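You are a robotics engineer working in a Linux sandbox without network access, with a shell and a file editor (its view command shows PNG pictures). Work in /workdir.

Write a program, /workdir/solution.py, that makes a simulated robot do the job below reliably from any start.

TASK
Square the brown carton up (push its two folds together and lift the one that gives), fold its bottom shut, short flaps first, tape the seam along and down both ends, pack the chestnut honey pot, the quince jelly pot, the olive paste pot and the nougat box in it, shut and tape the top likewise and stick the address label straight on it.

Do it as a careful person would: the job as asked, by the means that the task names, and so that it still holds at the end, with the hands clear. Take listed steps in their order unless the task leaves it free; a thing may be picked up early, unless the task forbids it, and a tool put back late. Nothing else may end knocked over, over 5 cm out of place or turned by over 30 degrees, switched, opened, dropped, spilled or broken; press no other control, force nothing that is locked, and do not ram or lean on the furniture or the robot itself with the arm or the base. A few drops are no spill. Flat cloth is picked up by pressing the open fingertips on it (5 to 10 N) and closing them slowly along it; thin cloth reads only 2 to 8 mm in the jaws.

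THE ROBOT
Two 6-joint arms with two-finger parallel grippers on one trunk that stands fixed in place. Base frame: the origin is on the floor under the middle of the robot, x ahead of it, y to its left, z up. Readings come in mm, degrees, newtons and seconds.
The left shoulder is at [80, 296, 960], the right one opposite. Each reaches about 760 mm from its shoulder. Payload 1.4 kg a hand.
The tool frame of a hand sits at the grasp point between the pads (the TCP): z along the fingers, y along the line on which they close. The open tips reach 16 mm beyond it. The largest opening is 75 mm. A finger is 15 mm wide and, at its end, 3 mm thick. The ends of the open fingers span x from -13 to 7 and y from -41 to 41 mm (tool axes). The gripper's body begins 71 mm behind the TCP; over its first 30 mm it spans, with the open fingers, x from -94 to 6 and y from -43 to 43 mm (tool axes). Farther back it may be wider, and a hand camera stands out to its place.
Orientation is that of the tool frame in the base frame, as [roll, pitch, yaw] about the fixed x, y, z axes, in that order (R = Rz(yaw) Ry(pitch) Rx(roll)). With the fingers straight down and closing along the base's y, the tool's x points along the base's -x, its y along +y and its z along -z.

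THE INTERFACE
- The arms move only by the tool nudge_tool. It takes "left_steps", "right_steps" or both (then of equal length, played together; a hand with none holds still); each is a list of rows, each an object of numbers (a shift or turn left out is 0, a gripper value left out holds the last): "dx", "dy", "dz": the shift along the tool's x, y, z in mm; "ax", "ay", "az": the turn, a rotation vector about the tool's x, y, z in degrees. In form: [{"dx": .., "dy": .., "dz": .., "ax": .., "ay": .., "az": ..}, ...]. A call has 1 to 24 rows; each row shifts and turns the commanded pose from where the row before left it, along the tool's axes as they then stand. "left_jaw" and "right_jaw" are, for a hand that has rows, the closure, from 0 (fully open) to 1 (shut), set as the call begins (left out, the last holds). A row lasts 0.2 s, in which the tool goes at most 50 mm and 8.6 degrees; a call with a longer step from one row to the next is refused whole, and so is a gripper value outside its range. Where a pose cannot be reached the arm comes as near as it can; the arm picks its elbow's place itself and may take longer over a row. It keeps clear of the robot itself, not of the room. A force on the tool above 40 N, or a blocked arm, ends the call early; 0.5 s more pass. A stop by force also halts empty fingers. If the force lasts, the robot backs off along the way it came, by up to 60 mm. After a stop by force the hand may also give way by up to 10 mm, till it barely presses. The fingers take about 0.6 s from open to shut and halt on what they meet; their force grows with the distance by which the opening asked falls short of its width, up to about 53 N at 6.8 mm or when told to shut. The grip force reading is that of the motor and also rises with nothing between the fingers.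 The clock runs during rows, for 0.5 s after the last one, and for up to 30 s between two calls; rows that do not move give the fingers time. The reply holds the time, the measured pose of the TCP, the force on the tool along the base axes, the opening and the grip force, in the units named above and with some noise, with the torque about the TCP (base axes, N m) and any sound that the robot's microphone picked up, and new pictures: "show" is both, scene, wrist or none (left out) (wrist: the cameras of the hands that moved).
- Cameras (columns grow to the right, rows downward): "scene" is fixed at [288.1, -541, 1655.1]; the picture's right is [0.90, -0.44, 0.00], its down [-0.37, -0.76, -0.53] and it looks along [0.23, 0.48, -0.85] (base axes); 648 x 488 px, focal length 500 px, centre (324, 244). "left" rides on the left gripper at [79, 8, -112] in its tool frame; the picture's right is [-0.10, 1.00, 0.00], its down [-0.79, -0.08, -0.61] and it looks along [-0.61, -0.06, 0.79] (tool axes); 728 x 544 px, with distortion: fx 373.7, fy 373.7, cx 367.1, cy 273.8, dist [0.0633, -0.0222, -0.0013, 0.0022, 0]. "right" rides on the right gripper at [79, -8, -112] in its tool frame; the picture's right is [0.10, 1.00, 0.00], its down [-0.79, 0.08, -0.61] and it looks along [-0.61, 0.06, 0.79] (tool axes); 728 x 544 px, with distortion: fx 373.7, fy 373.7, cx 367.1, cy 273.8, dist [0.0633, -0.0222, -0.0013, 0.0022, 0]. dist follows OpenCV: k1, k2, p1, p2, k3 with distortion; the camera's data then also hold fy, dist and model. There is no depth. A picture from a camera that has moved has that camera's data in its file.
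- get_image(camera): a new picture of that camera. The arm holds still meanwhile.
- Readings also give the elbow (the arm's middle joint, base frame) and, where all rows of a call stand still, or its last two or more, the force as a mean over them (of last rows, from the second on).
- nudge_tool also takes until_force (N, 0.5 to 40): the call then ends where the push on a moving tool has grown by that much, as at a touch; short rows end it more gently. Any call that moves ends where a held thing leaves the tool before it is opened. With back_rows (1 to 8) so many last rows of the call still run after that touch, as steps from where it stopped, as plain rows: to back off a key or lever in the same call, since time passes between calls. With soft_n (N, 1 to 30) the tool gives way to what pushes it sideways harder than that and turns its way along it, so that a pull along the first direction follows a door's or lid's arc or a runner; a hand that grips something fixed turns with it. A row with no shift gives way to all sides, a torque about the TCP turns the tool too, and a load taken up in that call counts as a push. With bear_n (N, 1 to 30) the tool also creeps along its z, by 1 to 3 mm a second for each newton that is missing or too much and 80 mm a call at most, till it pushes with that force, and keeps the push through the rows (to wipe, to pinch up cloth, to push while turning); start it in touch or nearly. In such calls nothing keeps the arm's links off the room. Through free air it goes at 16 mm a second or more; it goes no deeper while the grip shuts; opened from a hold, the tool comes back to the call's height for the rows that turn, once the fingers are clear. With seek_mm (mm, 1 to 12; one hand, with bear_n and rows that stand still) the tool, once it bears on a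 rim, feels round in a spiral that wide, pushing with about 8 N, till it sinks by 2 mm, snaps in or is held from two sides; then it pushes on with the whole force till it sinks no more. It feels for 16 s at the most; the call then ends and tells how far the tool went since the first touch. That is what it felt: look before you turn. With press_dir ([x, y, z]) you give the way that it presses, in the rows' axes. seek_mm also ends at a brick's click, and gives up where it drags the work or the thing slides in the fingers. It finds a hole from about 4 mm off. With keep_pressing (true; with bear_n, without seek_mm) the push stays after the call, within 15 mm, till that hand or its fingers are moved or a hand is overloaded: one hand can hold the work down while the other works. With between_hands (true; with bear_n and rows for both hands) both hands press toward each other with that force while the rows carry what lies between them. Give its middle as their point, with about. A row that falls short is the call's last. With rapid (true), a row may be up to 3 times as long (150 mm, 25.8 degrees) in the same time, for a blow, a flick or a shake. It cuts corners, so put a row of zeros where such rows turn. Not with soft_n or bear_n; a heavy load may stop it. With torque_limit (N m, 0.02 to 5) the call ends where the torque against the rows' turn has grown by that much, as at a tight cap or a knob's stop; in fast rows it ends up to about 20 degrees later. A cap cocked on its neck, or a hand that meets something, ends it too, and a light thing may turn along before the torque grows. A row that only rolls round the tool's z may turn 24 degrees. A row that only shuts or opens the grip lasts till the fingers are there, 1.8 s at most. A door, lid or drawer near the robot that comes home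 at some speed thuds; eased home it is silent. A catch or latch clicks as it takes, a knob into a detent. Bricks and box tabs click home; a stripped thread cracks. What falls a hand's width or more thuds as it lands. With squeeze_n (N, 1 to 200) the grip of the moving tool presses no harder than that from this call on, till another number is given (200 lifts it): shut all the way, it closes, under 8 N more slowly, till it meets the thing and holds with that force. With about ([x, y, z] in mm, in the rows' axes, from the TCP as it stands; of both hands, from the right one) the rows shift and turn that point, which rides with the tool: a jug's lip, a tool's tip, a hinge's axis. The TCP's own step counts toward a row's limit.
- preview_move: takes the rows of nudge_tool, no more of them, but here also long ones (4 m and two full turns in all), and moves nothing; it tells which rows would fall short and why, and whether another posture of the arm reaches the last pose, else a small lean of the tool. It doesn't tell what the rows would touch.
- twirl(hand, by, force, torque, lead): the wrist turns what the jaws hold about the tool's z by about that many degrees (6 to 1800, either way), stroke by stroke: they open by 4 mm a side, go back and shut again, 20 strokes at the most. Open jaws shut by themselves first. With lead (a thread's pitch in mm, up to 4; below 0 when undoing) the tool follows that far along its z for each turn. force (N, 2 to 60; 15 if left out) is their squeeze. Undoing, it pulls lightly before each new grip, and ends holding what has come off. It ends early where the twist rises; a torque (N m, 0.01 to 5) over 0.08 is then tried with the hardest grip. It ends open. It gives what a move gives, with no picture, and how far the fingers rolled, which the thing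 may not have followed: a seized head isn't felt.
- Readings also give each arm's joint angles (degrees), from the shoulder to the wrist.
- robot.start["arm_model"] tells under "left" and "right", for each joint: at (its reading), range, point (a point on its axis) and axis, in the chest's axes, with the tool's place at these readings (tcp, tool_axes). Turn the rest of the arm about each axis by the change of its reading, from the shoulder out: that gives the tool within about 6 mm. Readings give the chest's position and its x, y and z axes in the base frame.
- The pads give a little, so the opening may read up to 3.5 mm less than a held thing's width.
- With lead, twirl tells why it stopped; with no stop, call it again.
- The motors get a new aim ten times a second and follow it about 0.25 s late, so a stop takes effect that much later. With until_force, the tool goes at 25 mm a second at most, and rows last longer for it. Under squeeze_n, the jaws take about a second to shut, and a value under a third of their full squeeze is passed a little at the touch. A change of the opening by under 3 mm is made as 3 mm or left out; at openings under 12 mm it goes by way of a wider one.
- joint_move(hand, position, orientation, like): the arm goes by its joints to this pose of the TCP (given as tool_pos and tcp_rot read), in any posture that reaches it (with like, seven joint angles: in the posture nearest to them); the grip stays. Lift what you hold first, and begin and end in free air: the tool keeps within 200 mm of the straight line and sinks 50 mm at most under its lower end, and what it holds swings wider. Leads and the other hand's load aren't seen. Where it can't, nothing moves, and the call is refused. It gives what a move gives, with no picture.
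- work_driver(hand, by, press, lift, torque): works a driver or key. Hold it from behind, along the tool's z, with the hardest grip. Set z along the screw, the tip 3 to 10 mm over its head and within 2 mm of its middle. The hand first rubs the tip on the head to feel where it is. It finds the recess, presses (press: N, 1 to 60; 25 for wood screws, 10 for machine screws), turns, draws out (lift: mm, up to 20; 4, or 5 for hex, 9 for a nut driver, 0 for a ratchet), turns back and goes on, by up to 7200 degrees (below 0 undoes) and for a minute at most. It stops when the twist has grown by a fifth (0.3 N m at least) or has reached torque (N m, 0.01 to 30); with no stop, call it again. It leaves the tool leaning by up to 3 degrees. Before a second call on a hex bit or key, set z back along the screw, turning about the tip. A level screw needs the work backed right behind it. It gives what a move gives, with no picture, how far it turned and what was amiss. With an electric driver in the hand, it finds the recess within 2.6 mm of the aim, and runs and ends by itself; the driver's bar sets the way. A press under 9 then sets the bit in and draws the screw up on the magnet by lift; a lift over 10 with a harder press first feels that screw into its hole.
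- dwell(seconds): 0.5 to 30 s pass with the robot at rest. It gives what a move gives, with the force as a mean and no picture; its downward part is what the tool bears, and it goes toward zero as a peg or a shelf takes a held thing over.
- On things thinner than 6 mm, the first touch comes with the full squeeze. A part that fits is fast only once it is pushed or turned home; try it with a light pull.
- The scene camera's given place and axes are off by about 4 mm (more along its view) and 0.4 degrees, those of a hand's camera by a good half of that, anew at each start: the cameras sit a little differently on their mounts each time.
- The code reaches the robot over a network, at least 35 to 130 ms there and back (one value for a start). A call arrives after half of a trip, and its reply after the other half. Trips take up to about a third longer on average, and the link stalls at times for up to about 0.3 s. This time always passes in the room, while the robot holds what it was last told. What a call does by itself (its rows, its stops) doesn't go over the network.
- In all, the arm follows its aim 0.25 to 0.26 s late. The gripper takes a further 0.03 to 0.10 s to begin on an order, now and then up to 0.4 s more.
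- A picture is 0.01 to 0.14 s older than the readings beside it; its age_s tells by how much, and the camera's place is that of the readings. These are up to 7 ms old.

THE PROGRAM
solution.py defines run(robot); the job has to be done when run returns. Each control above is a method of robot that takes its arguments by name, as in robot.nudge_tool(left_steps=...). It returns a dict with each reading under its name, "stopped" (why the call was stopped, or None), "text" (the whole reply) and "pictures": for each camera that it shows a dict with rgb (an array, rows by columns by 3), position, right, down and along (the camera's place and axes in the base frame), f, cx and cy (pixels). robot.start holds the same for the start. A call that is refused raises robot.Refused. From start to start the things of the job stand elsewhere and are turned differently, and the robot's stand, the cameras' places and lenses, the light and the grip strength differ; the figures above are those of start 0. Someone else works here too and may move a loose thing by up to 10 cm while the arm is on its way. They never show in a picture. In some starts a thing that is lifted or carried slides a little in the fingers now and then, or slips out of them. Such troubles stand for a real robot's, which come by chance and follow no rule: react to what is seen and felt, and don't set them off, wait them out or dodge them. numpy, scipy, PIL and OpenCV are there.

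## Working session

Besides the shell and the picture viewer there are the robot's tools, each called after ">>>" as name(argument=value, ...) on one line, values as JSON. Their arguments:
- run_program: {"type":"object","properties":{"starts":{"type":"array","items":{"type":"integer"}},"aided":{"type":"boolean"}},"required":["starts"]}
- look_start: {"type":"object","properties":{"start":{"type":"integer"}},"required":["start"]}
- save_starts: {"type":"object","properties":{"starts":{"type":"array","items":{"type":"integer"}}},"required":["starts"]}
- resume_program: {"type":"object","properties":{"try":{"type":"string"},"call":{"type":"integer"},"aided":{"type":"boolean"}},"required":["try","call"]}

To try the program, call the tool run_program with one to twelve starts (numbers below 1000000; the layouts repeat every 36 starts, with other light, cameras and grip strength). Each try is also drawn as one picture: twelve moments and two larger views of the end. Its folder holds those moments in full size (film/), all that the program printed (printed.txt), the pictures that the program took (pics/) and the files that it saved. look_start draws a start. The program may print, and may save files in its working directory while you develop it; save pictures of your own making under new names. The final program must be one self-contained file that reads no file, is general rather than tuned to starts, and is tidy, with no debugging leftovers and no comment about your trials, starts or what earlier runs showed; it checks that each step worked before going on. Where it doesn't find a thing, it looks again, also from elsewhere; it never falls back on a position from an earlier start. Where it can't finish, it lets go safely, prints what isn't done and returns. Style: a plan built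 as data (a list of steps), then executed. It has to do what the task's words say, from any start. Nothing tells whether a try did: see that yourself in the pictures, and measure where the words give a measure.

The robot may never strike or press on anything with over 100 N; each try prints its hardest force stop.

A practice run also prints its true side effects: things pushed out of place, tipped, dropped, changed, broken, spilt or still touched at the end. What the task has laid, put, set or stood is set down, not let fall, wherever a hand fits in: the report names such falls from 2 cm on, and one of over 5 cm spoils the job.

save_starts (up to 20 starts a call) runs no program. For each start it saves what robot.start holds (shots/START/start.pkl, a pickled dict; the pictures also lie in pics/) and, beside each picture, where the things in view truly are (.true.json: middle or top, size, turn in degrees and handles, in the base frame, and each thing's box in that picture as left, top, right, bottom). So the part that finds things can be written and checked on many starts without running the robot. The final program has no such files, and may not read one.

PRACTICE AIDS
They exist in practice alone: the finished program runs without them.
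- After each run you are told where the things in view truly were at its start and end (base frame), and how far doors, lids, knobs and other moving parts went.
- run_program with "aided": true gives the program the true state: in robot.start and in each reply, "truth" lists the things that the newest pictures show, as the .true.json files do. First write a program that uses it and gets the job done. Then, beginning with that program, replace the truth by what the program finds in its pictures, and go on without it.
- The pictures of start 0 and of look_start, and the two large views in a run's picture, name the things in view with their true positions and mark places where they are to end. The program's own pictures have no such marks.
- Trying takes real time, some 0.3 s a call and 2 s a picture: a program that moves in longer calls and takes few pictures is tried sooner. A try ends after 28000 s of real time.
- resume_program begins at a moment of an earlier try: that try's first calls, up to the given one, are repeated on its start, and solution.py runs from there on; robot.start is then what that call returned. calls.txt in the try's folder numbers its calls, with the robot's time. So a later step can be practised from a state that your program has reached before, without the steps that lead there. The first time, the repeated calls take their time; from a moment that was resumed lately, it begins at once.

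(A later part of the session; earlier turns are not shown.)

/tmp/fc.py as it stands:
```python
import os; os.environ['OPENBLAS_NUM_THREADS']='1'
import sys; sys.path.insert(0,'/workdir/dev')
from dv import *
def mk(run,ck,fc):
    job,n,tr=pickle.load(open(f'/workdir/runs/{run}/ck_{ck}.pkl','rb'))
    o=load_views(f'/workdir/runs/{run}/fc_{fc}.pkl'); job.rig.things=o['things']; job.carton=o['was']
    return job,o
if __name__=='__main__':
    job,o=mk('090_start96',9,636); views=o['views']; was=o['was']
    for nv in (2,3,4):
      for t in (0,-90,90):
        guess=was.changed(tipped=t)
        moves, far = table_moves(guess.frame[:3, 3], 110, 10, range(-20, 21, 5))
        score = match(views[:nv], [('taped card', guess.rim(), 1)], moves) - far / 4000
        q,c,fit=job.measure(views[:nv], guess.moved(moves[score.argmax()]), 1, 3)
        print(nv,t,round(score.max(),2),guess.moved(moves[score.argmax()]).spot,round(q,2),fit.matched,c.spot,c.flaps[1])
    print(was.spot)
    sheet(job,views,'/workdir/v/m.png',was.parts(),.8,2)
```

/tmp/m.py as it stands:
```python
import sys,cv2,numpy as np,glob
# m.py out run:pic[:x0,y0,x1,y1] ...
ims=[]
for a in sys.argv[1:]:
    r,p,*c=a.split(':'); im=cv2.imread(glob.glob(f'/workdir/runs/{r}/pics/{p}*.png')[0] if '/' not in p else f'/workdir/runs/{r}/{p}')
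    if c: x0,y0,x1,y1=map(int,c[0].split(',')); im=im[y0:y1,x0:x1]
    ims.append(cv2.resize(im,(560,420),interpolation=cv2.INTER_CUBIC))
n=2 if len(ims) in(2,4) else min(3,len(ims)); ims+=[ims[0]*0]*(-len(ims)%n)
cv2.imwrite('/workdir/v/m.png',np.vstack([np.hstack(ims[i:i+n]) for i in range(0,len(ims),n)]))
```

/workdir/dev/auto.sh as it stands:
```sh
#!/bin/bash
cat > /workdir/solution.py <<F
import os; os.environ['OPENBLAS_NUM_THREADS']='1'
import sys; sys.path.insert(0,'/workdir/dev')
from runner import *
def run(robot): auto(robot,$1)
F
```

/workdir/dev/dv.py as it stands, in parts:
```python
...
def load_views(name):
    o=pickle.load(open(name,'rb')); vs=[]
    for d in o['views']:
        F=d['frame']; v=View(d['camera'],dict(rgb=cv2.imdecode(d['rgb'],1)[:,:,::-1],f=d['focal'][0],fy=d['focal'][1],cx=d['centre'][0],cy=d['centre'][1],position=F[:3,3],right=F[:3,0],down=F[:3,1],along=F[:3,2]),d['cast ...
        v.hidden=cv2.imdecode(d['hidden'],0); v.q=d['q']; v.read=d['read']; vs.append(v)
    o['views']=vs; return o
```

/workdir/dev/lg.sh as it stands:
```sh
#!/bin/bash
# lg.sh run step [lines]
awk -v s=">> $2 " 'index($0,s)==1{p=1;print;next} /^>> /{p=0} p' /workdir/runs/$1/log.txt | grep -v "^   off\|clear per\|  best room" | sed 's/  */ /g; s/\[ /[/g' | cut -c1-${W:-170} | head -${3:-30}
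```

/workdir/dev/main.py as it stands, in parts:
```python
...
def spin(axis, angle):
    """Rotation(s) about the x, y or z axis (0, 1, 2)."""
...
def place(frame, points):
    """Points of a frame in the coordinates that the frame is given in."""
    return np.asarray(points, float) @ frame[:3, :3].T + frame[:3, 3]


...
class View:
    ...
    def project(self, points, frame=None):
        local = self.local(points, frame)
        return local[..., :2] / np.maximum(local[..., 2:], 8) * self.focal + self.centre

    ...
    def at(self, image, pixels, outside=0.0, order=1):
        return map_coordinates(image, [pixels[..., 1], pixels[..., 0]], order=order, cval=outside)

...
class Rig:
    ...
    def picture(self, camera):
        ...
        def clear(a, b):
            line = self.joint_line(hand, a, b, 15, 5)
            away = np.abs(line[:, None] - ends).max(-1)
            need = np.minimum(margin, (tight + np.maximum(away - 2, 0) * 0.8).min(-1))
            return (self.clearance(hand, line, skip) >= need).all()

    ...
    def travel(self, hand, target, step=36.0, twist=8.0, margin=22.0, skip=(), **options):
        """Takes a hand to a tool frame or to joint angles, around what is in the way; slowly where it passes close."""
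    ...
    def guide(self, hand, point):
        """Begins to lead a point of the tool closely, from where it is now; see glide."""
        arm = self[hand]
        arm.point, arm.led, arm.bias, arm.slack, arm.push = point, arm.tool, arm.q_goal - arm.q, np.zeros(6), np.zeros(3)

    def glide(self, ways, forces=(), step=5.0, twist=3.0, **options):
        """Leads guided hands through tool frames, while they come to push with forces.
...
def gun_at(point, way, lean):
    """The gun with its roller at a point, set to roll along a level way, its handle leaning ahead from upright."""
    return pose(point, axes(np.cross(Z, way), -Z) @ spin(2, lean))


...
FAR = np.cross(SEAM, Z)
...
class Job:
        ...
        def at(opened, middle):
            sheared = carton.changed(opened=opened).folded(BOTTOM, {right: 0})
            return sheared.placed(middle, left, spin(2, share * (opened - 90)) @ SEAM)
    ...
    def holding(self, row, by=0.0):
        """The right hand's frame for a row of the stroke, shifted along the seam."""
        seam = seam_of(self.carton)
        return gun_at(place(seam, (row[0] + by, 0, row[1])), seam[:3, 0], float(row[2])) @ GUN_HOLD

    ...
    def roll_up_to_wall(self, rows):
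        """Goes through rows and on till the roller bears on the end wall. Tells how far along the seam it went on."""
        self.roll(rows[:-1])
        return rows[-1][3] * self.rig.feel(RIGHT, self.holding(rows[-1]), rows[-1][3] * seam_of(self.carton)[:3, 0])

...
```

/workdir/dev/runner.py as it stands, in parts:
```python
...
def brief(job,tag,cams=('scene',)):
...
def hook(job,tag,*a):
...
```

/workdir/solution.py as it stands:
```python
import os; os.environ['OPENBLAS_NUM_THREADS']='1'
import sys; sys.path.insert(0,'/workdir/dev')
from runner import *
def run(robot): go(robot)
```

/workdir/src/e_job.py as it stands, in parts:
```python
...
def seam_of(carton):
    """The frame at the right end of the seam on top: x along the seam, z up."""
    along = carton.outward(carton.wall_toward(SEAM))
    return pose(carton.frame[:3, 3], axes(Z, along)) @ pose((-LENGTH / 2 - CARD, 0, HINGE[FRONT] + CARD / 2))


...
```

```bash
cd /workdir; W=200 dev/lg.sh 100_start137 21 400 | grep -v "^ *row\|WHY\|gaps" | head -50; W=200 dev/lg.sh 100_start137 9 400 | tail -8;  sed -n 444,453p runs/100_start137/calls.txt
```

```text
>> 21 tape its top 1821s
 grasp [-0.2 0.4 -0.7 0.4 -0. 0.1] 21.9
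left [58.8 24.6 0. ] [374. -44.9 881.9] [32.3 -47.4 -81.9] [32.3 -47.4 -81.9]
 feel [5.1 8.6 9.1 9.3 9.6] -6.154530360956709
 #856 heard: snap, rip
 #866 heard: snap, rip
 feel [5.6 6.1 6.4 6.7] -5.3108940611722435
 #884 heard: snap, rip
 #885 heard: snap
rips 8 2 4
 found (0.89, -90) (0.88, -90)
 #902 v2 fit [427.1 -122.3 -145.6] o89 B[90 90 90 90] T[90 90 90 90] q0.89/108
RETRY the tape does not run along the seam and down both ends
 found (0.88, -90)
 #910 v3 fit [427.4 -122.8 -146. ] o89 B[90 90 90 90] T[90 90 90 90] q0.88/173
 grasp [-0.2 -0.3 0.2 -0.2 0.1 -0.1] 21.9
left [58.6 24.6 0.1] [373.8 -45.1 881.9] [32.4 -47.1 -82. ] [32.4 -47.1 -82. ]
 feel [6.3 10.8 11.2 11.2 11.7 11.6] -6.337799713366426
 feel [6.9 9.7 9.6 9.9 10. ] -4.690054665942315
 #981 heard: snap
rips 18 0 1
 STOP#989 stopped in row 20 (right hand): the held thing left the tool; the commanded pose is now the measured one
 #989 heard: thud
RETRY stopped in row 20 (right hand): the held thing left the tool; the commanded pose is now the measured one
 found (0.87, -90) (0.87, -90) (0.87, -90)
 #1001 v3 fit [428. -123. -146.1] o89 B[90 90 90 90] T[90 90 90 90] q0.87/177
tape seen left 0.92
tape seen right 0.92
 [end] #1010 C[366,-167,772] y124 t90 lw89 !red tape gun[577,-450,747] y110 t176 bT90 fT90 lT90 rT90
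== 21 call 1010 t1859.2
 row 275 -36 35 | 268 1 -38 | F -3 2 -5 | L 3 1 19 | 17s
rips 17 0 1
 found (0.87, 90)
 #431 v2 fit [424.8 -131. -145.2] o89 B[90 90 90 90] T[1 -1 0 0] q0.87/78
tape seen left 0.92
tape seen right 0.92
 [end] #438 bB90 fB90 lB90 rB90 C[498,-84,851] y125 t90 lw90 !red tape gun[451,-499,749] y38 t0 bT0 lT-0 rT-0
== 9 call 438 t803.2
444 817.6 s nudge_tool
445 818.8 s nudge_tool
446 821.1 s nudge_tool
447 822.8 s nudge_tool
448 824.4 s nudge_tool
449 826.0 s nudge_tool
450 827.6 s nudge_tool
451 829.2 s nudge_tool
452 832.4 s nudge_tool
453 833.2 s joint_move
```

View /workdir/runs/100_start137/film.png

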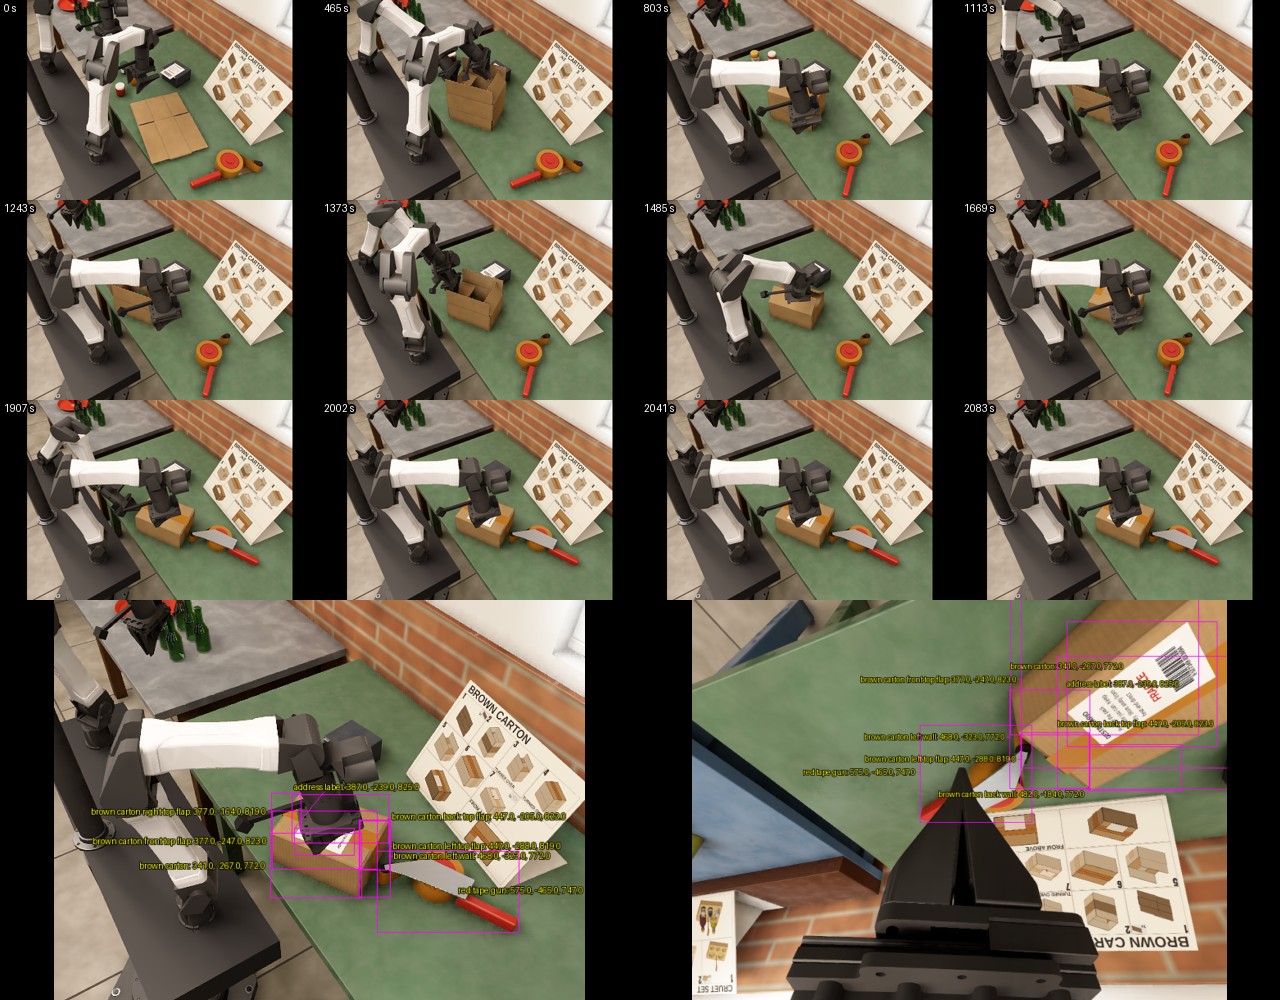

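```bash
cd /workdir; W=90 dev/lg.sh 100_start137 21 400 | sed -n '4,30p;38,48p'; echo; W=90 dev/lg.sh 100_start169 21 400 | grep -v "WHY\|gaps\|found\|fit" | head -62
```

```text
 row -55 -40 -20 | -57 -4 -40 | F -1 -1 -3 | L 4 1 19 | 0
 row -32 -42 -46 | -44 -5 -48 | F 1 1 -2 | L 4 0 19 | 0
 row -26 -44 -46 | -30 -1 -49 | F -5 -2 -6 | L 4 1 18 | 0
 feel [5.1 8.6 9.1 9.3 9.6] -6.154530360956709
 row -20 -44 -46 | -8 0 -46 | F -2 1 -1 | L 5 1 20 | 0
 row -20 -42 -49 | -9 2 -44 | F 0 3 -3 | L 6 1 20 | 1
 row -20 -33 -46 | -8 2 -36 | F -11 -1 -6 | L 6 0 19 | 2
 row -20 -21 -46 | -9 1 -22 | F -7 -1 -7 | L 5 0 20 | 2
 row -20 -9 -46 | -8 1 -10 | F -7 0 -7 | L 6 0 19 | 3
 row -20 -4 -44 | -10 0 0 | F -7 -3 -5 | L 5 1 18 | 3
 row -22 14 -35 | -5 3 19 | F -5 -2 -5 | L 5 1 18 | 3
 row -10 16 -24 | 7 3 19 | F -4 -2 -5 | L 4 0 18 | 3
 row 0 15 -12 | 16 2 16 | F -3 -2 -4 | L 5 1 18 | 3
 row 6 12 0 | 20 -2 14 | F -3 -3 1 | L 4 1 19 | 3
 row 11 12 0 | 21 -2 13 | F -3 0 6 | L 5 1 18 | 3
 row 32 12 0 | 25 -3 13 | F -3 -2 4 | L 4 0 19 | 3
 row 45 12 0 | 40 -2 13 | F -2 -3 4 | L 5 1 18 | 3
 row 60 12 0 | 57 -1 13 | F -3 -2 3 | L 5 1 19 | 3
 #856 heard: snap, rip
 row 75 12 0 | 75 0 13 | F -3 -3 1 | L 5 1 19 | 4s
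 row 90 12 0 | 91 1 13 | F -3 -3 4 | L 4 1 19 | 4s
 row 105 12 0 | 106 2 13 | F -2 -2 3 | L 4 1 19 | 5s
 row 125 12 10 | 129 -1 13 | F -1 -1 3 | L -1 -2 1 | 5s
 row 145 12 20 | 148 -1 12 | F -1 1 5 | L -1 -2 1 | 5s
 row 165 12 30 | 166 -1 12 | F -2 2 3 | L -2 -2 1 | 5s
 row 185 12 40 | 188 -1 12 | F -2 1 4 | L -1 -2 1 | 5s
 #866 heard: snap, rip
 row 246 -21 67 | 238 2 -21 | F 8 -1 -5 | L 3 1 23 | 7ss
 row 246 -33 63 | 238 0 -33 | F 9 -2 -5 | L 4 1 24 | 7ss
 row 246 -42 58 | 237 0 -41 | F 7 -2 -7 | L 3 0 23 | 7ss
 row 246 -42 51 | 237 0 -42 | F 7 -3 -6 | L 3 -1 23 | 7ss
 #884 heard: snap, rip
 row 246 -42 44 | 236 2 -43 | F 6 -2 -6 | L 3 0 22 | 8sss
 #885 heard: snap
 row 246 -42 36 | 238 1 -43 | F 8 -1 -3 | L 3 0 24 | 8ssss
 row 258 -40 33 | 242 5 -39 | F 1 0 -7 | L 1 0 23 | 8ssss
 row 275 -36 35 | 267 2 -37 | F -3 2 -3 | L 2 0 23 | 8ssss
rips 8 2 4

>> 21 tape its top 1666s
 grasp [-1.5 -0. -2. -0.1 0.5 0. ] 21.8
left [59.6 24.6 0. ] [369.6 -42. 881.9] [31.4 -47.9 -81.9] [31.4 -47.9 -81.9]
 row -55 -40 -20 | -57 -4 -39 | F -2 -1 -4 | L 5 0 18 | 0
 row -32 -42 -46 | -42 -7 -49 | F 4 2 -2 | L 5 1 18 | 0
 row -26 -44 -46 | -31 -3 -47 | F -5 -2 -6 | L 6 1 18 | 0
 feel [4.3 8.5 10.3 10.8 10.8] -6.220247234835984
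 row -20 -44 -46 | -7 1 -46 | F -4 1 -2 | L 6 0 18 | 0
 row -20 -42 -49 | -8 1 -45 | F 0 2 -3 | L 6 1 19 | 0
 row -20 -40 -52 | -7 0 -42 | F -2 2 -3 | L 6 1 19 | 0
 row -20 -37 -55 | -7 0 -41 | F -3 3 -2 | L 5 1 18 | 0
 row -20 -33 -46 | -7 1 -31 | F -9 -2 -7 | L 5 1 17 | 0
 row -20 -21 -46 | -7 -1 -21 | F -9 -2 -7 | L 5 1 18 | 0
 row -20 -9 -46 | -7 0 -10 | F -6 -1 -7 | L 5 1 18 | 0
 row -20 -4 -44 | -9 0 -1 | F -4 -1 -6 | L 5 0 17 | 0
 row -22 14 -35 | -4 3 18 | F -4 -3 -4 | L 5 1 17 | 0
 row -70 14 -30 | -69 0 16 | F 6 2 -4 | L 5 1 18 | 0
RETRY the tape does not take
 grasp [-0.7 -0.3 -0.4 -0.2 0.6 -0.3] 21.8
left [59.5 24.6 0.1] [369.6 -41.4 881.9] [31.5 -47.7 -82. ] [31.5 -47.7 -82. ]
 row -55 -40 -20 | -59 -3 -41 | F 0 0 -2 | L 5 1 18 | 0
 row -32 -42 -46 | -44 -5 -49 | F 5 2 -2 | L 5 0 18 | 0
 row -26 -44 -46 | -27 -1 -48 | F -5 -2 -7 | L 5 1 18 | 0
 feel [3.7 10.5 11.1 11.4 12. 11.9] -7.14345869516724
 row -20 -44 -46 | -6 2 -44 | F -5 0 0 | L 6 0 19 | 0
 row -20 -42 -49 | -6 2 -45 | F -2 2 -3 | L 6 -1 18 | 0
 row -20 -40 -52 | -6 1 -42 | F -2 3 -2 | L 6 0 18 | 0
 row -20 -37 -55 | -5 1 -38 | F -5 2 -1 | L 7 -1 19 | 0
 row -20 -33 -46 | -6 1 -32 | F -10 -3 -6 | L 5 0 18 | 0
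 row -20 -21 -46 | -6 0 -21 | F -6 -1 -8 | L 5 0 18 | 0
 row -20 -9 -46 | -6 -1 -9 | F -6 0 -7 | L 5 0 17 | 0
 row -20 -4 -44 | -8 1 -2 | F -7 -3 -6 | L 6 0 18 | 0
 row -22 14 -35 | -5 1 16 | F -4 -3 -7 | L 5 0 18 | 0
 row -70 14 -30 | -70 0 17 | F 6 2 -5 | L 5 -1 18 | 0
RETRY the tape does not take
 grasp [-0.7 -0.7 0.3 -0.1 0.2 -0.3] 21.8
left [60.1 24.5 0.3] [369.4 -42.2 881.9] [31.9 -48.1 -81.7] [31.9 -48.1 -81.7]
 row -55 -40 -20 | -58 -5 -40 | F 0 1 -2 | L 5 1 18 | 0
 row -32 -42 -46 | -45 -7 -50 | F 5 3 -2 | L 5 0 18 | 0
 row -26 -44 -46 | -27 -2 -48 | F -5 -2 -6 | L 5 1 18 | 0
 feel [5. 10. 12.3 12.6 12.8 13. ] -5.984877992924672
 row -20 -44 -46 | -5 1 -44 | F -1 1 -2 | L 6 0 20 | 1
 row -20 -33 -46 | -5 1 -35 | F -7 -3 -7 | L 5 0 19 | 2
 row -20 -21 -46 | -5 1 -23 | F -5 0 -5 | L 5 0 18 | 2
 row -20 -9 -46 | -5 1 -11 | F -5 0 -6 | L 6 0 19 | 3
 row -20 -4 -44 | -7 0 -1 | F -4 -2 -6 | L 6 0 19 | 3
 row -22 14 -35 | -3 1 18 | F -3 -2 -6 | L 5 0 17 | 3
 row -10 16 -24 | 11 3 17 | F -2 -2 -4 | L 5 1 18 | 3
 row 0 15 -12 | 21 4 15 | F -3 -3 -5 | L 4 0 18 | 3
 row 6 12 0 | 23 1 12 | F -2 -3 -2 | L 4 -1 18 | 3
 row 11 12 0 | 23 -2 10 | F -1 0 2 | L 5 0 19 | 4
 row 32 12 0 | 27 -3 10 | F -2 -4 2 | L 5 1 19 | 4
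 row 45 12 0 | 41 -1 10 | F -2 -2 3 | L 5 0 19 | 4
 row 60 12 0 | 60 1 10 | F -2 -1 2 | L 4 -1 18 | 5
 row 75 12 0 | 75 0 10 | F -3 -1 4 | L 5 0 18 | 6
 row 90 12 0 | 91 0 10 | F -3 -2 3 | L 4 1 17 | 7
 row 105 12 0 | 104 -1 10 | F -2 -3 4 | L 5 0 18 | 8
 row 125 12 10 | 132 1 10 | F -2 -3 3 | L 0 -1 1 | 9
 row 145 12 20 | 149 -1 10 | F -1 2 2 | L 0 -2 0 | 10
 row 165 12 30 | 167 -1 9 | F -2 1 2 | L -1 -2 0 | 11
 row 185 12 40 | 186 0 9 | F -3 2 3 | L -1 -1 0 | 12
 row 205 12 50 | 207 -1 9 | F -3 2 4 | L 0 -2 -1 | 13
```

```bash
cd /workdir; sed -n '/^# -.*gun\|^GUN/,$p' src/d_things.py | head -75
```

```text
# ---------------------------------------------------------------- the tape gun

# Own axes: from the roller's middle, x from the handle to the roller, z up as it lies on the table.
ROLLER, GUN_HEIGHT = 12.0, 29.0
GUN_MIDDLE = pose((-141, 50, 0))
GUN_OUTLINE = np.vstack([drum(-104.5, 59, 54, [0], 12), drum(0, 0, ROLLER, [0], 6), [(-294, 32, 0)]])
HANDLE = block((-294, -166), (22, 42), (-16, 16))


def gun_shape(frame):
    return {'tape': [place(frame, drum(-104.5, 59, 54, (-24, 24)))],
            'red': [place(frame, drum(-104.5, 59, 37, (24, 25))), HANDLE.moved(frame).corners()]}


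def gun_boxes(frame):
    roll = [Box(frame @ flat_pose(-104.5, 59, yaw, 0), (104, 60, 58)) for yaw in (0, 60, 120)]
    return roll + [HANDLE.moved(frame), block((-100, 12), (-12, 28), (-29, 25), frame),
                   block((-177, -100), (5, 45), (-29, -25), frame)]


def gun_balls(frame):
    balls = ([(x, y, z, 28) for x, y, z in drum(-104.5, 59, 28, [0], 6)] + [(x, 32, 0, 17) for x in range(-280, -160, 28)]
             + [(x, y, z, 14) for x, y in ((0, 0), (-22, 14), (-50, 12)) for z in (-14, 14)])
    return np.c_[place(frame, np.array(balls)[:, :3]), np.array(balls)[:, 3]]


def gun_grasp(lean, roll=180.0, along=-190.0):
    """The tool frame on the handle, in the gun's axes."""
    return pose(np.multiply.outer(along, X) + 32 * Y, spin(1, -lean) @ DOWN @ spin(2, roll))


GUN_HOLD = gun_grasp(15)
GUN_IN_HAND = inverse(GUN_HOLD)


def gun_at(point, way, lean):
    """The gun with its roller at a point, set to roll along a level way, its handle leaning ahead from upright."""
    return pose(point, axes(np.cross(Z, way), -Z) @ spin(2, lean))


def spot_gun(views):
    """The frame of the gun that lies on the table; None if it does not show."""
    hub = pose((-104.5, 59, 0))
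    frames = table_moves(vec(450, -300, TABLE), 450, 8)[0] @ flat_pose(450, -300, 0, TABLE + GUN_HEIGHT)
    score = match(views, [('red', drum(0, 0, 25, [25], 8), 0.5), ('tape', drum(0, 0, 46, [24], 12), 0.5)], frames)
    frames = frames[score.argmax()] @ pose(rotation=spin(2, np.arange(0.0, 360, 3))) @ inverse(hub)
    turned_score = match(views, [('red', [(x, 32, 16) for x in range(-285, -170, 12)], 1)], frames)
    if min(score.max(), turned_score.max()) < 0.55:
        return None
    guess = frames[turned_score.argmax()]
    fit = Fit(lambda v: gun_shape(flat_pose(*v, guess[2, 3])), [*guess[:2, 3], yaw_of(guess[:3, 0])], (12, 12, 4), views, 16)
    return flat_pose(*fit.values, guess[2, 3]) if fit.quality > 0.4 else None


# ---------------------------------------------------------------- the goods

HONEY, QUINCE, OLIVE, NOUGAT = GOODS = ('chestnut honey pot', 'quince jelly pot', 'olive paste pot', 'nougat box')
TINTS = {HONEY: ('yellow', 'tape'), QUINCE: ('white', 'red'), OLIVE: ('table', 'olive'), NOUGAT: ('blue', 'blue')}
SLOTS = {HONEY: (-79, 16), QUINCE: (-32, -16), OLIVE: (15, 16), NOUGAT: (76, -21)}


def good_at(name, x, y, yaw=0.0, floor=TABLE):
    kind, size = (Box, (60, 40, 70)) if name == NOUGAT else (Drum, (52, 52, 66))
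    return kind(flat_pose(x, y, yaw, floor + size[2] / 2), size)


def good_shape(name, frame):
    if name == NOUGAT:
        return {'blue': [Box(frame, (60, 40, 70)).corners()]}
    lid = place(frame, drum(0, 0, 24, (22, 33)))
    return {'other': [place(frame, drum(0, 0, 26, (-29, 17))), lid], TINTS[name][0]: [lid]}


def top_shows(name, views, frame):
    """How well the top of a good shows at about this frame: 1 at best."""
```

```bash
cd /workdir; grep -n "== 20 call\|== 21 call\|== 8 call" runs/100_start169/log.txt; awk '$1>=770 && $1<=900 && /get_image/' runs/100_start169/calls.txt | awk '{printf "%s ",$1}'; echo; ls runs/100_start169/pics | grep png | sed -n '75,110p' | tr '\n' ' '; grep -c get_image runs/100_start169/calls.txt; awk '/get_image/{n++; if($1>=770&&$1<=900) printf "%d:%d ",$1,n}' runs/100_start169/calls.txt
```

```text
151:== 8 call 334 t602.0
342:== 20 call 733 t1315.9
430:== 21 call 938 t1707.3
782 784 786 789 791 838 840 842 845 847 
280_scene.png 293_scene.png 295_right.png 296_scene.png 308_scene.png 309_scene.png 311_left.png 328_scene.png 330_left.png 331_scene.png 346_scene.png 348_left.png 349_scene.png 367_scene.png 369_right.png 370_scene.png 371_scene.png 373_right.png 385_scene.png 387_right.png 474_scene.png 476_right.png 478_left.png 481_right.png 483_scene.png 501_scene.png 503_right.png 524_scene.png 526_right.png 527_scene.png 552_scene.png 554_right.png 556_scene.png 558_left.png 559_scene.png 576_scene.png 159
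782:131 784:132 786:133 789:134 791:135 838:136 840:137 842:138 845:139 847:140 
```

```bash
cd /workdir; ls runs/100_start169/pics | grep right.png | awk -F_ '$1>733 && $1<850' | tr '\n' ' '; p=$(ls runs/100_start169/pics | grep right.png | awk -F_ '$1>733{print $1; exit}'); python /tmp/m.py 100_start169:387_right 100_start169:${p}_right 100_start169:791_right 100_start169:847_right
```

```text
773_right.png 777_right.png 828_right.png 833_right.png Traceback (most recent call last):
  File "/tmp/m.py", line 5, in <module>
    r,p,*c=a.split(':'); im=cv2.imread(glob.glob(f'/workdir/runs/{r}/pics/{p}*.png')[0] if '/' not in p else f'/workdir/runs/{r}/{p}')
                                       ~~~~~~~~~~~~~~~~~~~~~~~~~~~~~~~~~~~~~~~~~~~~~^^^
IndexError: list index out of range
```

View /workdir/v/m.png

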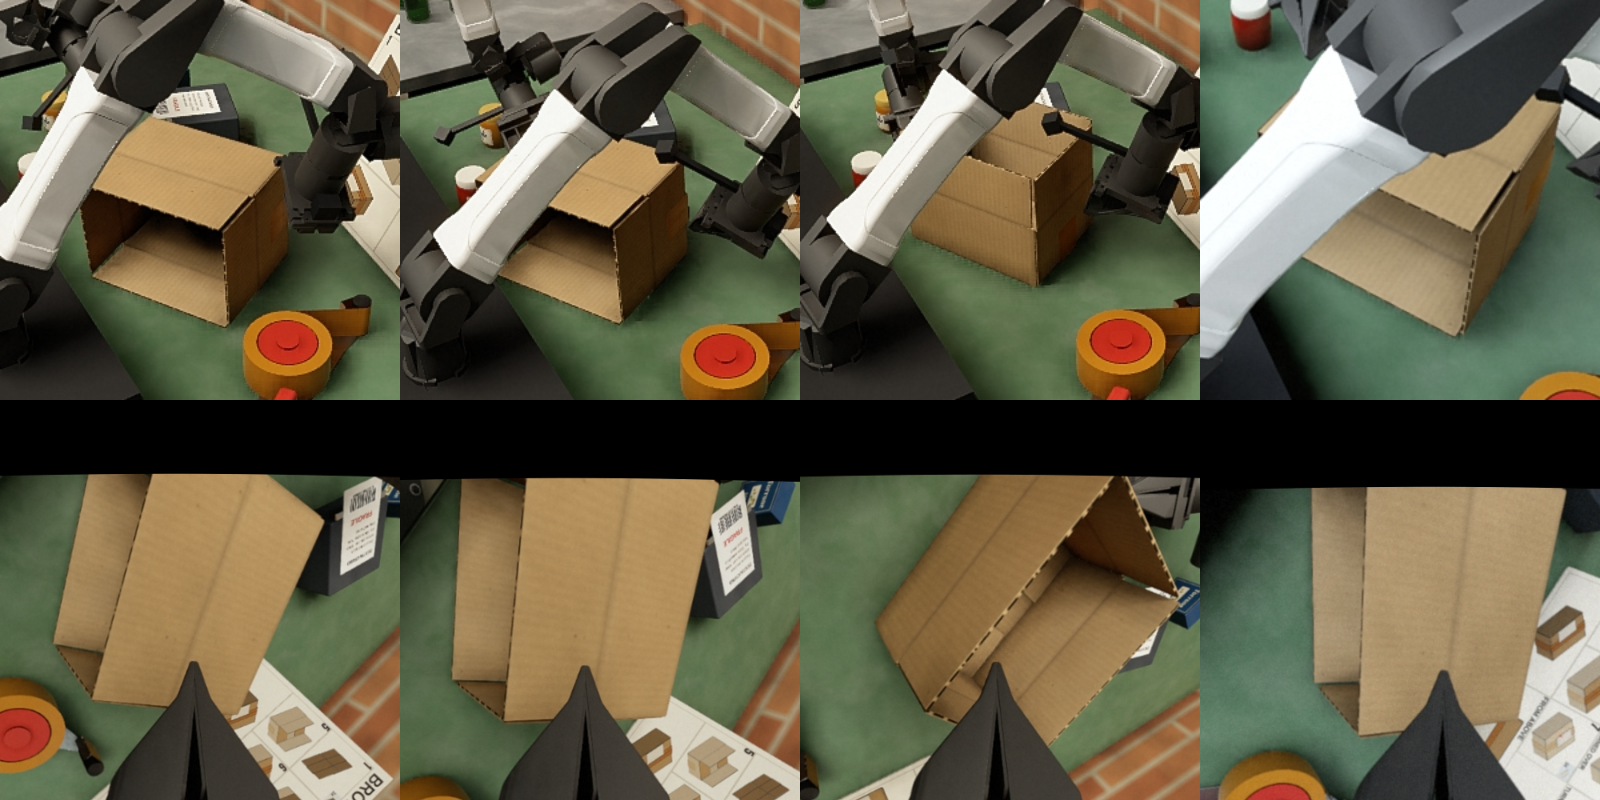

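```bash
cd /workdir; ls runs/100_start169/pics | grep right.png | awk -F_ '($1>715 && $1<740)||($1>325&&$1<345)' | tr '\n' ' '; a=$(ls runs/100_start169/pics | grep right.png | awk -F_ '$1>715&&$1<740{p=$1} END{print p}'); python /tmp/m.py 100_start169:${a}_right:150,0,650,330 100_start169:777_right:150,0,650,330 100_start169:833_right:150,0,650,330 && echo ok
for r in runs/100_* runs/098*; do for s in 9 21; do W=70 dev/lg.sh $(basename $r) $s 400 | grep -m2 "row -20 -4[42] " | tr '\n' ' '; echo; done; done
```

```text
 row -20 -44 -46 | -8 0 -46 | F 0 3 -3 | L 3 1 11 | 1 
 row -20 -44 -46 | -9 0 -44 | F -1 1 -2 | L 4 2 14 | 1 
 row -20 -44 -46 | -7 2 -43 | F 1 2 -4 | L 6 0 18 | 1 
 row -20 -44 -46 | -8 0 -46 | F -2 1 -1 | L 5 1 20 | 0  row -20 -42 -49 | -9 2 -44 | F 0 3 -3 | L 6 1 20 | 1 
 row -20 -44 -46 | -5 1 -44 | F 0 2 -4 | L 2 1 15 | 1 
 row -20 -44 -46 | -7 0 -43 | F -1 1 -3 | L 2 1 17 | 1 
 row -20 -44 -46 | -5 -1 -43 | F 1 1 -3 | L 5 2 16 | 1 
 row -20 -44 -46 | -7 1 -46 | F -4 1 -2 | L 6 0 18 | 0  row -20 -42 -49 | -8 1 -45 | F 0 2 -3 | L 6 1 19 | 0 
 row -20 -44 -46 | -9 2 -45 | F -2 1 -3 | L 3 0 17 | 1 
 row -20 -44 -46 | -9 0 -44 | F -2 0 -4 | L 6 1 22 | 1 



Traceback (most recent call last):
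  File "/tmp/m.py", line 5, in <module>
    r,p,*c=a.split(':'); im=cv2.imread(glob.glob(f'/workdir/runs/{r}/pics/{p}*.png')[0] if '/' not in p else f'/workdir/runs/{r}/{p}')
                                       ~~~~~~~~~~~~~~~~~~~~~~~~~~~~~~~~~~~~~~~~~~~~~^^^
IndexError: list index out of range
```

```bash
cd /workdir; dev/auto.sh "('100_start169',20,22)"; cat >> solution.py <<'E'
def tape(self, holding_way):
    rig=self.rig
    rig.travel(RIGHT, self.holding(STROKE['to the end'][0]), step=25, twist=6)
    rig.guide(RIGHT, GUN_IN_HAND[:3, 3]); rig.heard.clear()
    wall = self.roll_up_to_wall(STROKE['to the end']); S=seam_of(self.carton); along=S[:3,0]
    for up,lean,f,yaw in [(-44,-46,5,0),(-44,-46,7,0),(-44,-46,9,0),(-44,-46,11,0),(-44,-46,6,4),(-44,-46,6,-4),(-44,-40,6,0),(-44,-34,6,0)]:
        T=gun_at(place(S,(-20+wall,0,up)),spin(2,yaw)@along,float(lean))@GUN_HOLD
        m=rig.glide({RIGHT:T},{RIGHT:f*along})[RIGHT]; print(f,yaw,m); hook(self,(0,up,lean),m)
        if f==5: rig.picture(RIGHT); brief(self,'x')
        if 'rip' in rig.heard: break
    rig.picture(RIGHT); brief(self,'x')
    raise SystemError
Job.tape=tape
E
```

```text
(no output)
```

>>> resume_program(try="100_start169", call=733, aided=true)

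```text
start 169: the program ran to its end; ended at 1378 s after 41 calls; force stops 0; side effects: pacco back top is still touched; pacco front top is still touched; pk gun is still touched; picture: runs/101_start169/film.png
truly, at the start (base frame, mm): brown carton middle [359.0, -144.0, 722.0], turned -79.0 degrees; chestnut honey pot middle [252.0, 53.0, 753.0], turned 41.0 degrees; brown carton inside top [315.0, -153.0, 803.0], turned -79.0 degrees; quince jelly pot middle [253.0, 137.0, 753.0], turned 174.0 degrees; olive paste pot middle [404.0, 35.0, 753.0], turned 62.0 degrees; nougat box middle [412.0, 217.0, 755.0], turned -81.0 degrees; address label middle [513.0, 92.0, 795.0], turned -105.0 degrees; brown carton left bottom flap middle [267.0, -132.0, 728.0], turned to 0.0 degrees (shut 90.0, open 0.0); brown carton front bottom flap middle [269.0, -162.0, 722.0], turned to 0.0 degrees (shut 90.0, open 0.0); brown carton left wall middle [353.0, -114.0, 728.0], turned to 2.0 degrees (shut 90.0, open 0.0); brown carton left top flap middle [438.0, -97.0, 728.0], turned to 0.0 degrees (shut 90.0, open 0.0); brown carton front top flap middle [448.0, -126.0, 722.0], turned to 0.0 degrees (shut 90.0, open 0.0); brown carton back bottom flap middle [301.0, -319.0, 731.0], turned to 0.0 degrees (shut 90.0, open 0.0); brown carton back wall middle [390.0, -301.0, 731.0], turned to 178.0 degrees (shut 90.0, open 0.0); brown carton right bottom flap middle [311.0, -347.0, 725.0], turned to -0.0 degrees (shut 90.0, open 0.0); brown carton right wall middle [396.0, -330.0, 725.0], turned to 2.0 degrees (shut 90.0, open 0.0)
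truly, at the end (base frame, mm): brown carton middle [354.0, -163.0, 772.0], turned 122.0 degrees; chestnut honey pot middle [481.0, -173.0, 760.0], turned 108.0 degrees; brown carton right top flap middle [386.0, -57.0, 819.0], turned to 90.0 degrees (shut 90.0, open 0.0); brown carton right wall middle [364.0, -23.0, 772.0], turned to 88.5 degrees (shut 90.0, open 0.0); red tape gun middle [560.0, -321.0, 867.0], turned 113.0 degrees; brown carton back top flap middle [457.0, -94.0, 823.0], turned to 90.3 degrees (shut 90.0, open 0.0); brown carton front top flap middle [389.0, -141.0, 823.0], turned to 90.3 degrees (shut 90.0, open 0.0); brown carton back wall middle [491.0, -72.0, 772.0], turned to 91.5 degrees (shut 90.0, open 0.0); brown carton left top flap middle [460.0, -178.0, 819.0], turned to 90.0 degrees (shut 90.0, open 0.0); brown carton left wall middle [482.0, -212.0, 772.0], turned to 88.5 degrees (shut 90.0, open 0.0); label feeder middle [538.0, 86.0, 757.0], turned -105.0 degrees; leaflet middle [754.0, -231.0, 853.0], turned -78.0 degrees
truly, parts that move: brown carton left bottom flap turns from 90 (shut) to 0 (open) degrees: 0 at the start, -0.4 to 99.9 on the way, 89.7 at the end; brown carton front bottom flap turns from 90 (shut) to 0 (open) degrees: 0 at the start, -2.9 to 90.3 on the way, 90 at the end; brown carton left wall turns from 90 (shut) to 0 (open) degrees: 2 at the start, 2 to 132.7 on the way, 88.5 at the end; brown carton left top flap turns from 90 (shut) to 0 (open) degrees: 0 at the start, -29.2 to 97.9 on the way, 90 at the end; brown carton front top flap turns from 90 (shut) to 0 (open) degrees: 0 at the start, -0.3 to 90.3 on the way, 90.3 at the end; brown carton back bottom flap turns from 90 (shut) to 0 (open)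 degrees: 0 at the start, -57.5 to 90.3 on the way, 90 at the end; brown carton back wall turns from 90 (shut) to 0 (open) degrees: 178 at the start, 47.3 to 178 on the way, 91.5 at the end; brown carton right bottom flap turns from 90 (shut) to 0 (open) degrees: -0 at the start, -9.4 to 100.2 on the way, 89.7 at the end
('100_start169', 20, 22) 1315.9 1316.3
21 tape its top: SystemError() @attempt/seal/tape 107s cpu3
```

```bash
cd /workdir; grep -v "^  File\|^    [a-z~^]\|Trace" runs/101_start169/log.txt | cut -c1-160 | head -30; ls runs/101_start169/pics | grep png | tr '\n' ' '
```

```text
>> 21 tape its top 0s
   grasp [-0.8 -1.1 -0.7 -0.2  0.7 -0. ] 21.8
left [59.6 24.6  0. ] [369.6 -42.  881.9] [ 31.4 -47.9 -81.9] [ 31.4 -47.9 -81.9]
  row -55 -40 -20 | -59 -4 -39 | F 1 1 -1 | L 3 0 18 | 0
  row -32 -42 -46 | -44 -7 -49 | F 3 2 -3 | L 3 0 17 | 0
  row -26 -44 -46 | -31 -3 -48 | F -5 -3 -8 | L 3 0 17 | 0
   feel [ 5.9  9.8 10.3 10.7 10.8] -6.86574784660396
5 0 [-0.2 -2.3  0.3 -0.  -0.2  0.1]
  row 0 -44 -46 | -7 -1 -44 | F -3 2 -2 | L 4 0 18 | 0
   [x] #762 C[354,-163,772] y122 t90 lw88 !red tape gun[571,-333,841] y115 t94 bT90 fT90 lT90
7 0 [ 1.3 -3.4  0.4 -0.2 -0.3 -0.1]
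  row 0 -44 -46 | -6 -1 -44 | F -9 -2 -3 | L 5 1 18 | 0
9 0 [ 2.6 -4.3  0.8 -0.3 -0.4 -0.2]
  row 0 -44 -46 | -4 0 -45 | F -10 -2 -4 | L 4 0 19 | 0
11 0 [ 4.6 -5.5  4.4 -0.1  0.3 -0.6]
  row 0 -44 -46 | -2 1 -48 | F -12 0 -4 | L 4 0 18 | 0
6 4 [ 0.7 -3.3 -2.2  0.3  0.1  0.3]
  row 0 -44 -46 | -6 -1 -42 | F -2 2 -2 | L 3 1 18 | 0
6 -4 [ 5.4 -0.3  3.4  1.1  2.  -1.6]
  row 0 -44 -46 | -6 4 -47 | F -9 -2 -7 | L 4 -1 16 | 0
6 0 [ 2.8 -3.4 -2.8 -0.7 -0.5  0.1]
  row 0 -44 -40 | -5 0 -41 | F -10 0 -6 | L 4 0 17 | 0
6 0 [ 3.3 -4.8 -1.1 -0.4 -0.6  0.4]
  row 0 -44 -34 | -3 0 -43 | F -11 -1 -5 | L 3 1 18 | 0
   [x] #771 C[354,-163,772] y122 t90 lw88 !red tape gun[560,-321,867] y113 t94 bT90 fT90 lT90 rT90
21 tape its top: SystemError() @attempt/seal/tape
         ~~~~~~~~~~~^^^^^^^^^
       ~~~~~~~~~^^^^^^^^^^^^^
SystemError
   [fail] #774 C[354,-163,772] y122 t90 lw88 bT90 fT90 lT90 rT90
793_scene.png 794_scene.png 796_right.png 821_right.png 822_scene.png 830_right.png 831_scene.png 832_scene.png 833_left.png 834_right.png 
```

```bash
cd /workdir; python /tmp/m.py 101_start169:796_right:150,0,650,375 101_start169:821_right:200,0,600,300 101_start169:822_scene:330,150,530,300 101_start169:833_left && echo ok
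```

```text
ok
```

View /workdir/v/m.png

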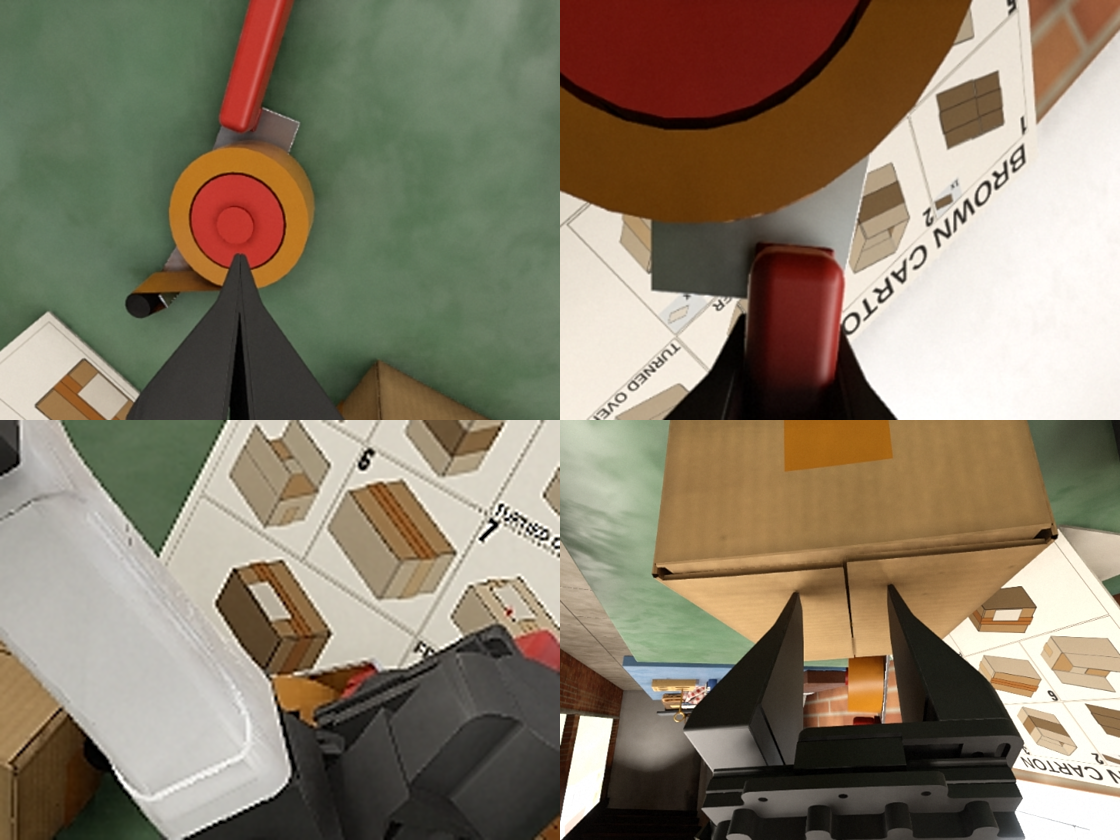

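```bash
cd /workdir; cat > /tmp/t12.py <<'E'
exec(open('/tmp/fc.py').read().split("if __name__")[0])
import glob
for run in sorted(glob.glob('/workdir/runs/09[0-5]*')+glob.glob('/workdir/runs/100*')):
    o=[]
    for f in sorted(glob.glob(run+'/taped_*.pkl'),key=lambda f:int(f.split('_')[-1][:-4])):
        d=load_views(f); v=d['views'][0]; F=d['frame']; ys=np.arange(-70,71,1.0)
        P=place(F,[[(0,y,z) for z in (-8,-12,-16,-20)] for y in ys]); b=-v.at(v.colours[...,1],v.project(P)).mean(1)
        k=np.convolve(b-np.median(b),np.ones(48),'same'); s=np.sign(F[:3,1]@FAR)
        o.append(f"{'L' if s>0 else 'R'}{ys[k.argmax()]*s:+.0f}")
    print(run[-12:],*o)
print(glob.glob('/workdir/runs/*/inhand*')[:8])
E
python /tmp/t12.py; cat runs/101_start169/pics/821_right.json | head -c 700; grep -n "def pack_views" -A16 dev/dv.py
```

```text
090_start102 L-1 R+5 L+4 R-0 L-13
090_start107 L-4 R+1 L+6 R-2 R+46 R+46 L+4 R-47 R-47 R+42 L+56
/090_start73 L+0 R-0 L-1 R-0 L+60
/090_start75 L-2 R-0 L+4 R-2 L+65
/090_start78 L-1 R-0 L+3 R+1 L-61
/090_start85 L+3 R-0 L+2 R-0
/090_start91
/090_start96 L+0 R-1
/091_start91
092_start107 L+1 R+1 L+4 R-5 L+60
092_start118
092_start138 L-2 R+1 L+4 R-4 L+60
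/092_start78 L-1 R-2 L+1 R-0 L-56
/092_start91
/092_start96 L-1 R+1
093_start118
/094_start96
095_start112 L-1 R+2 L+2 R+1 L-65
095_start114 L-4 R+3
095_start127 L-3 R-0 L+3 R-6 L-63
095_start131
095_start132 L+0 R-3
095_start154 L+0 R-2
100_start117 L+1 R-2 L+0 R-3 L+58
100_start137 L-3 R+3 L+1 R-1 L+65
100_start158 L-4 R-0 L+0 R-1 L+62
100_start169 L-4 R-0 L+4 R-3 L+51
100_start196 L-3 R-1 L+3 R-4 L-61
100_start213
['/workdir/runs/085_start3/inhand_394.pkl', '/workdir/runs/085_start3/inhand_423.pkl', '/workdir/runs/085_start3/inhand_364.pkl', '/workdir/runs/086_start30/inhand_421.pkl', '/workdir/runs/086_start30/inhand_392.pkl']
{"position": [457.3, -394.8, 849.1], "right": [-0.425, 0.644, 0.6361], "down": [-0.0045, -0.7043, 0.7099], "along": [0.9052, 0.2988, 0.3023], "f": 373.7, "cx": 367.1, "cy": 273.8, "fy": 373.7, "dist": [0.0633, -0.0222, -0.0013, 0.0022, 0], "model": "radial", "age_s": 0.046}132:def pack_views(job,views,name,**more):
133-    out=[dict(camera=v.camera,frame=v.frame,focal=v.focal,centre=v.centre,q=v.q,read=v.read,cast=job.rig.casts[v.camera],rgb=cv2.imencode('.jpg',v.rgb[:,:,::-1],[cv2.IMWRITE_JPEG_QUALITY,97,cv2.IMWRITE_JPEG_SAMPLING_FACTOR,cv2.IMWRITE_JPEG_SAMPLING_FACTOR_444])[1],hidden=cv2.imencode('.png',v.hidden)[1]) for v in views if v is not None]
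134-    pickle.dump(dict(views=out,truth=job.rig.robot.truth,**more),open(name,'wb'))
135-def load_views(name):
136-    o=pickle.load(open(name,'rb')); vs=[]
137-    for d in o['views']:
138-        F=d['frame']; v=View(d['camera'],dict(rgb=cv2.imdecode(d['rgb'],1)[:,:,::-1],f=d['focal'][0],fy=d['focal'][1],cx=d['centre'][0],cy=d['centre'][1],position=F[:3,3],right=F[:3,0],down=F[:3,1],along=F[:3,2]),d['cast'])
139-        v.hidden=cv2.imdecode(d['hidden'],0); v.q=d['q']; v.read=d['read']; vs.append(v)
140-    o['views']=vs; return o
```

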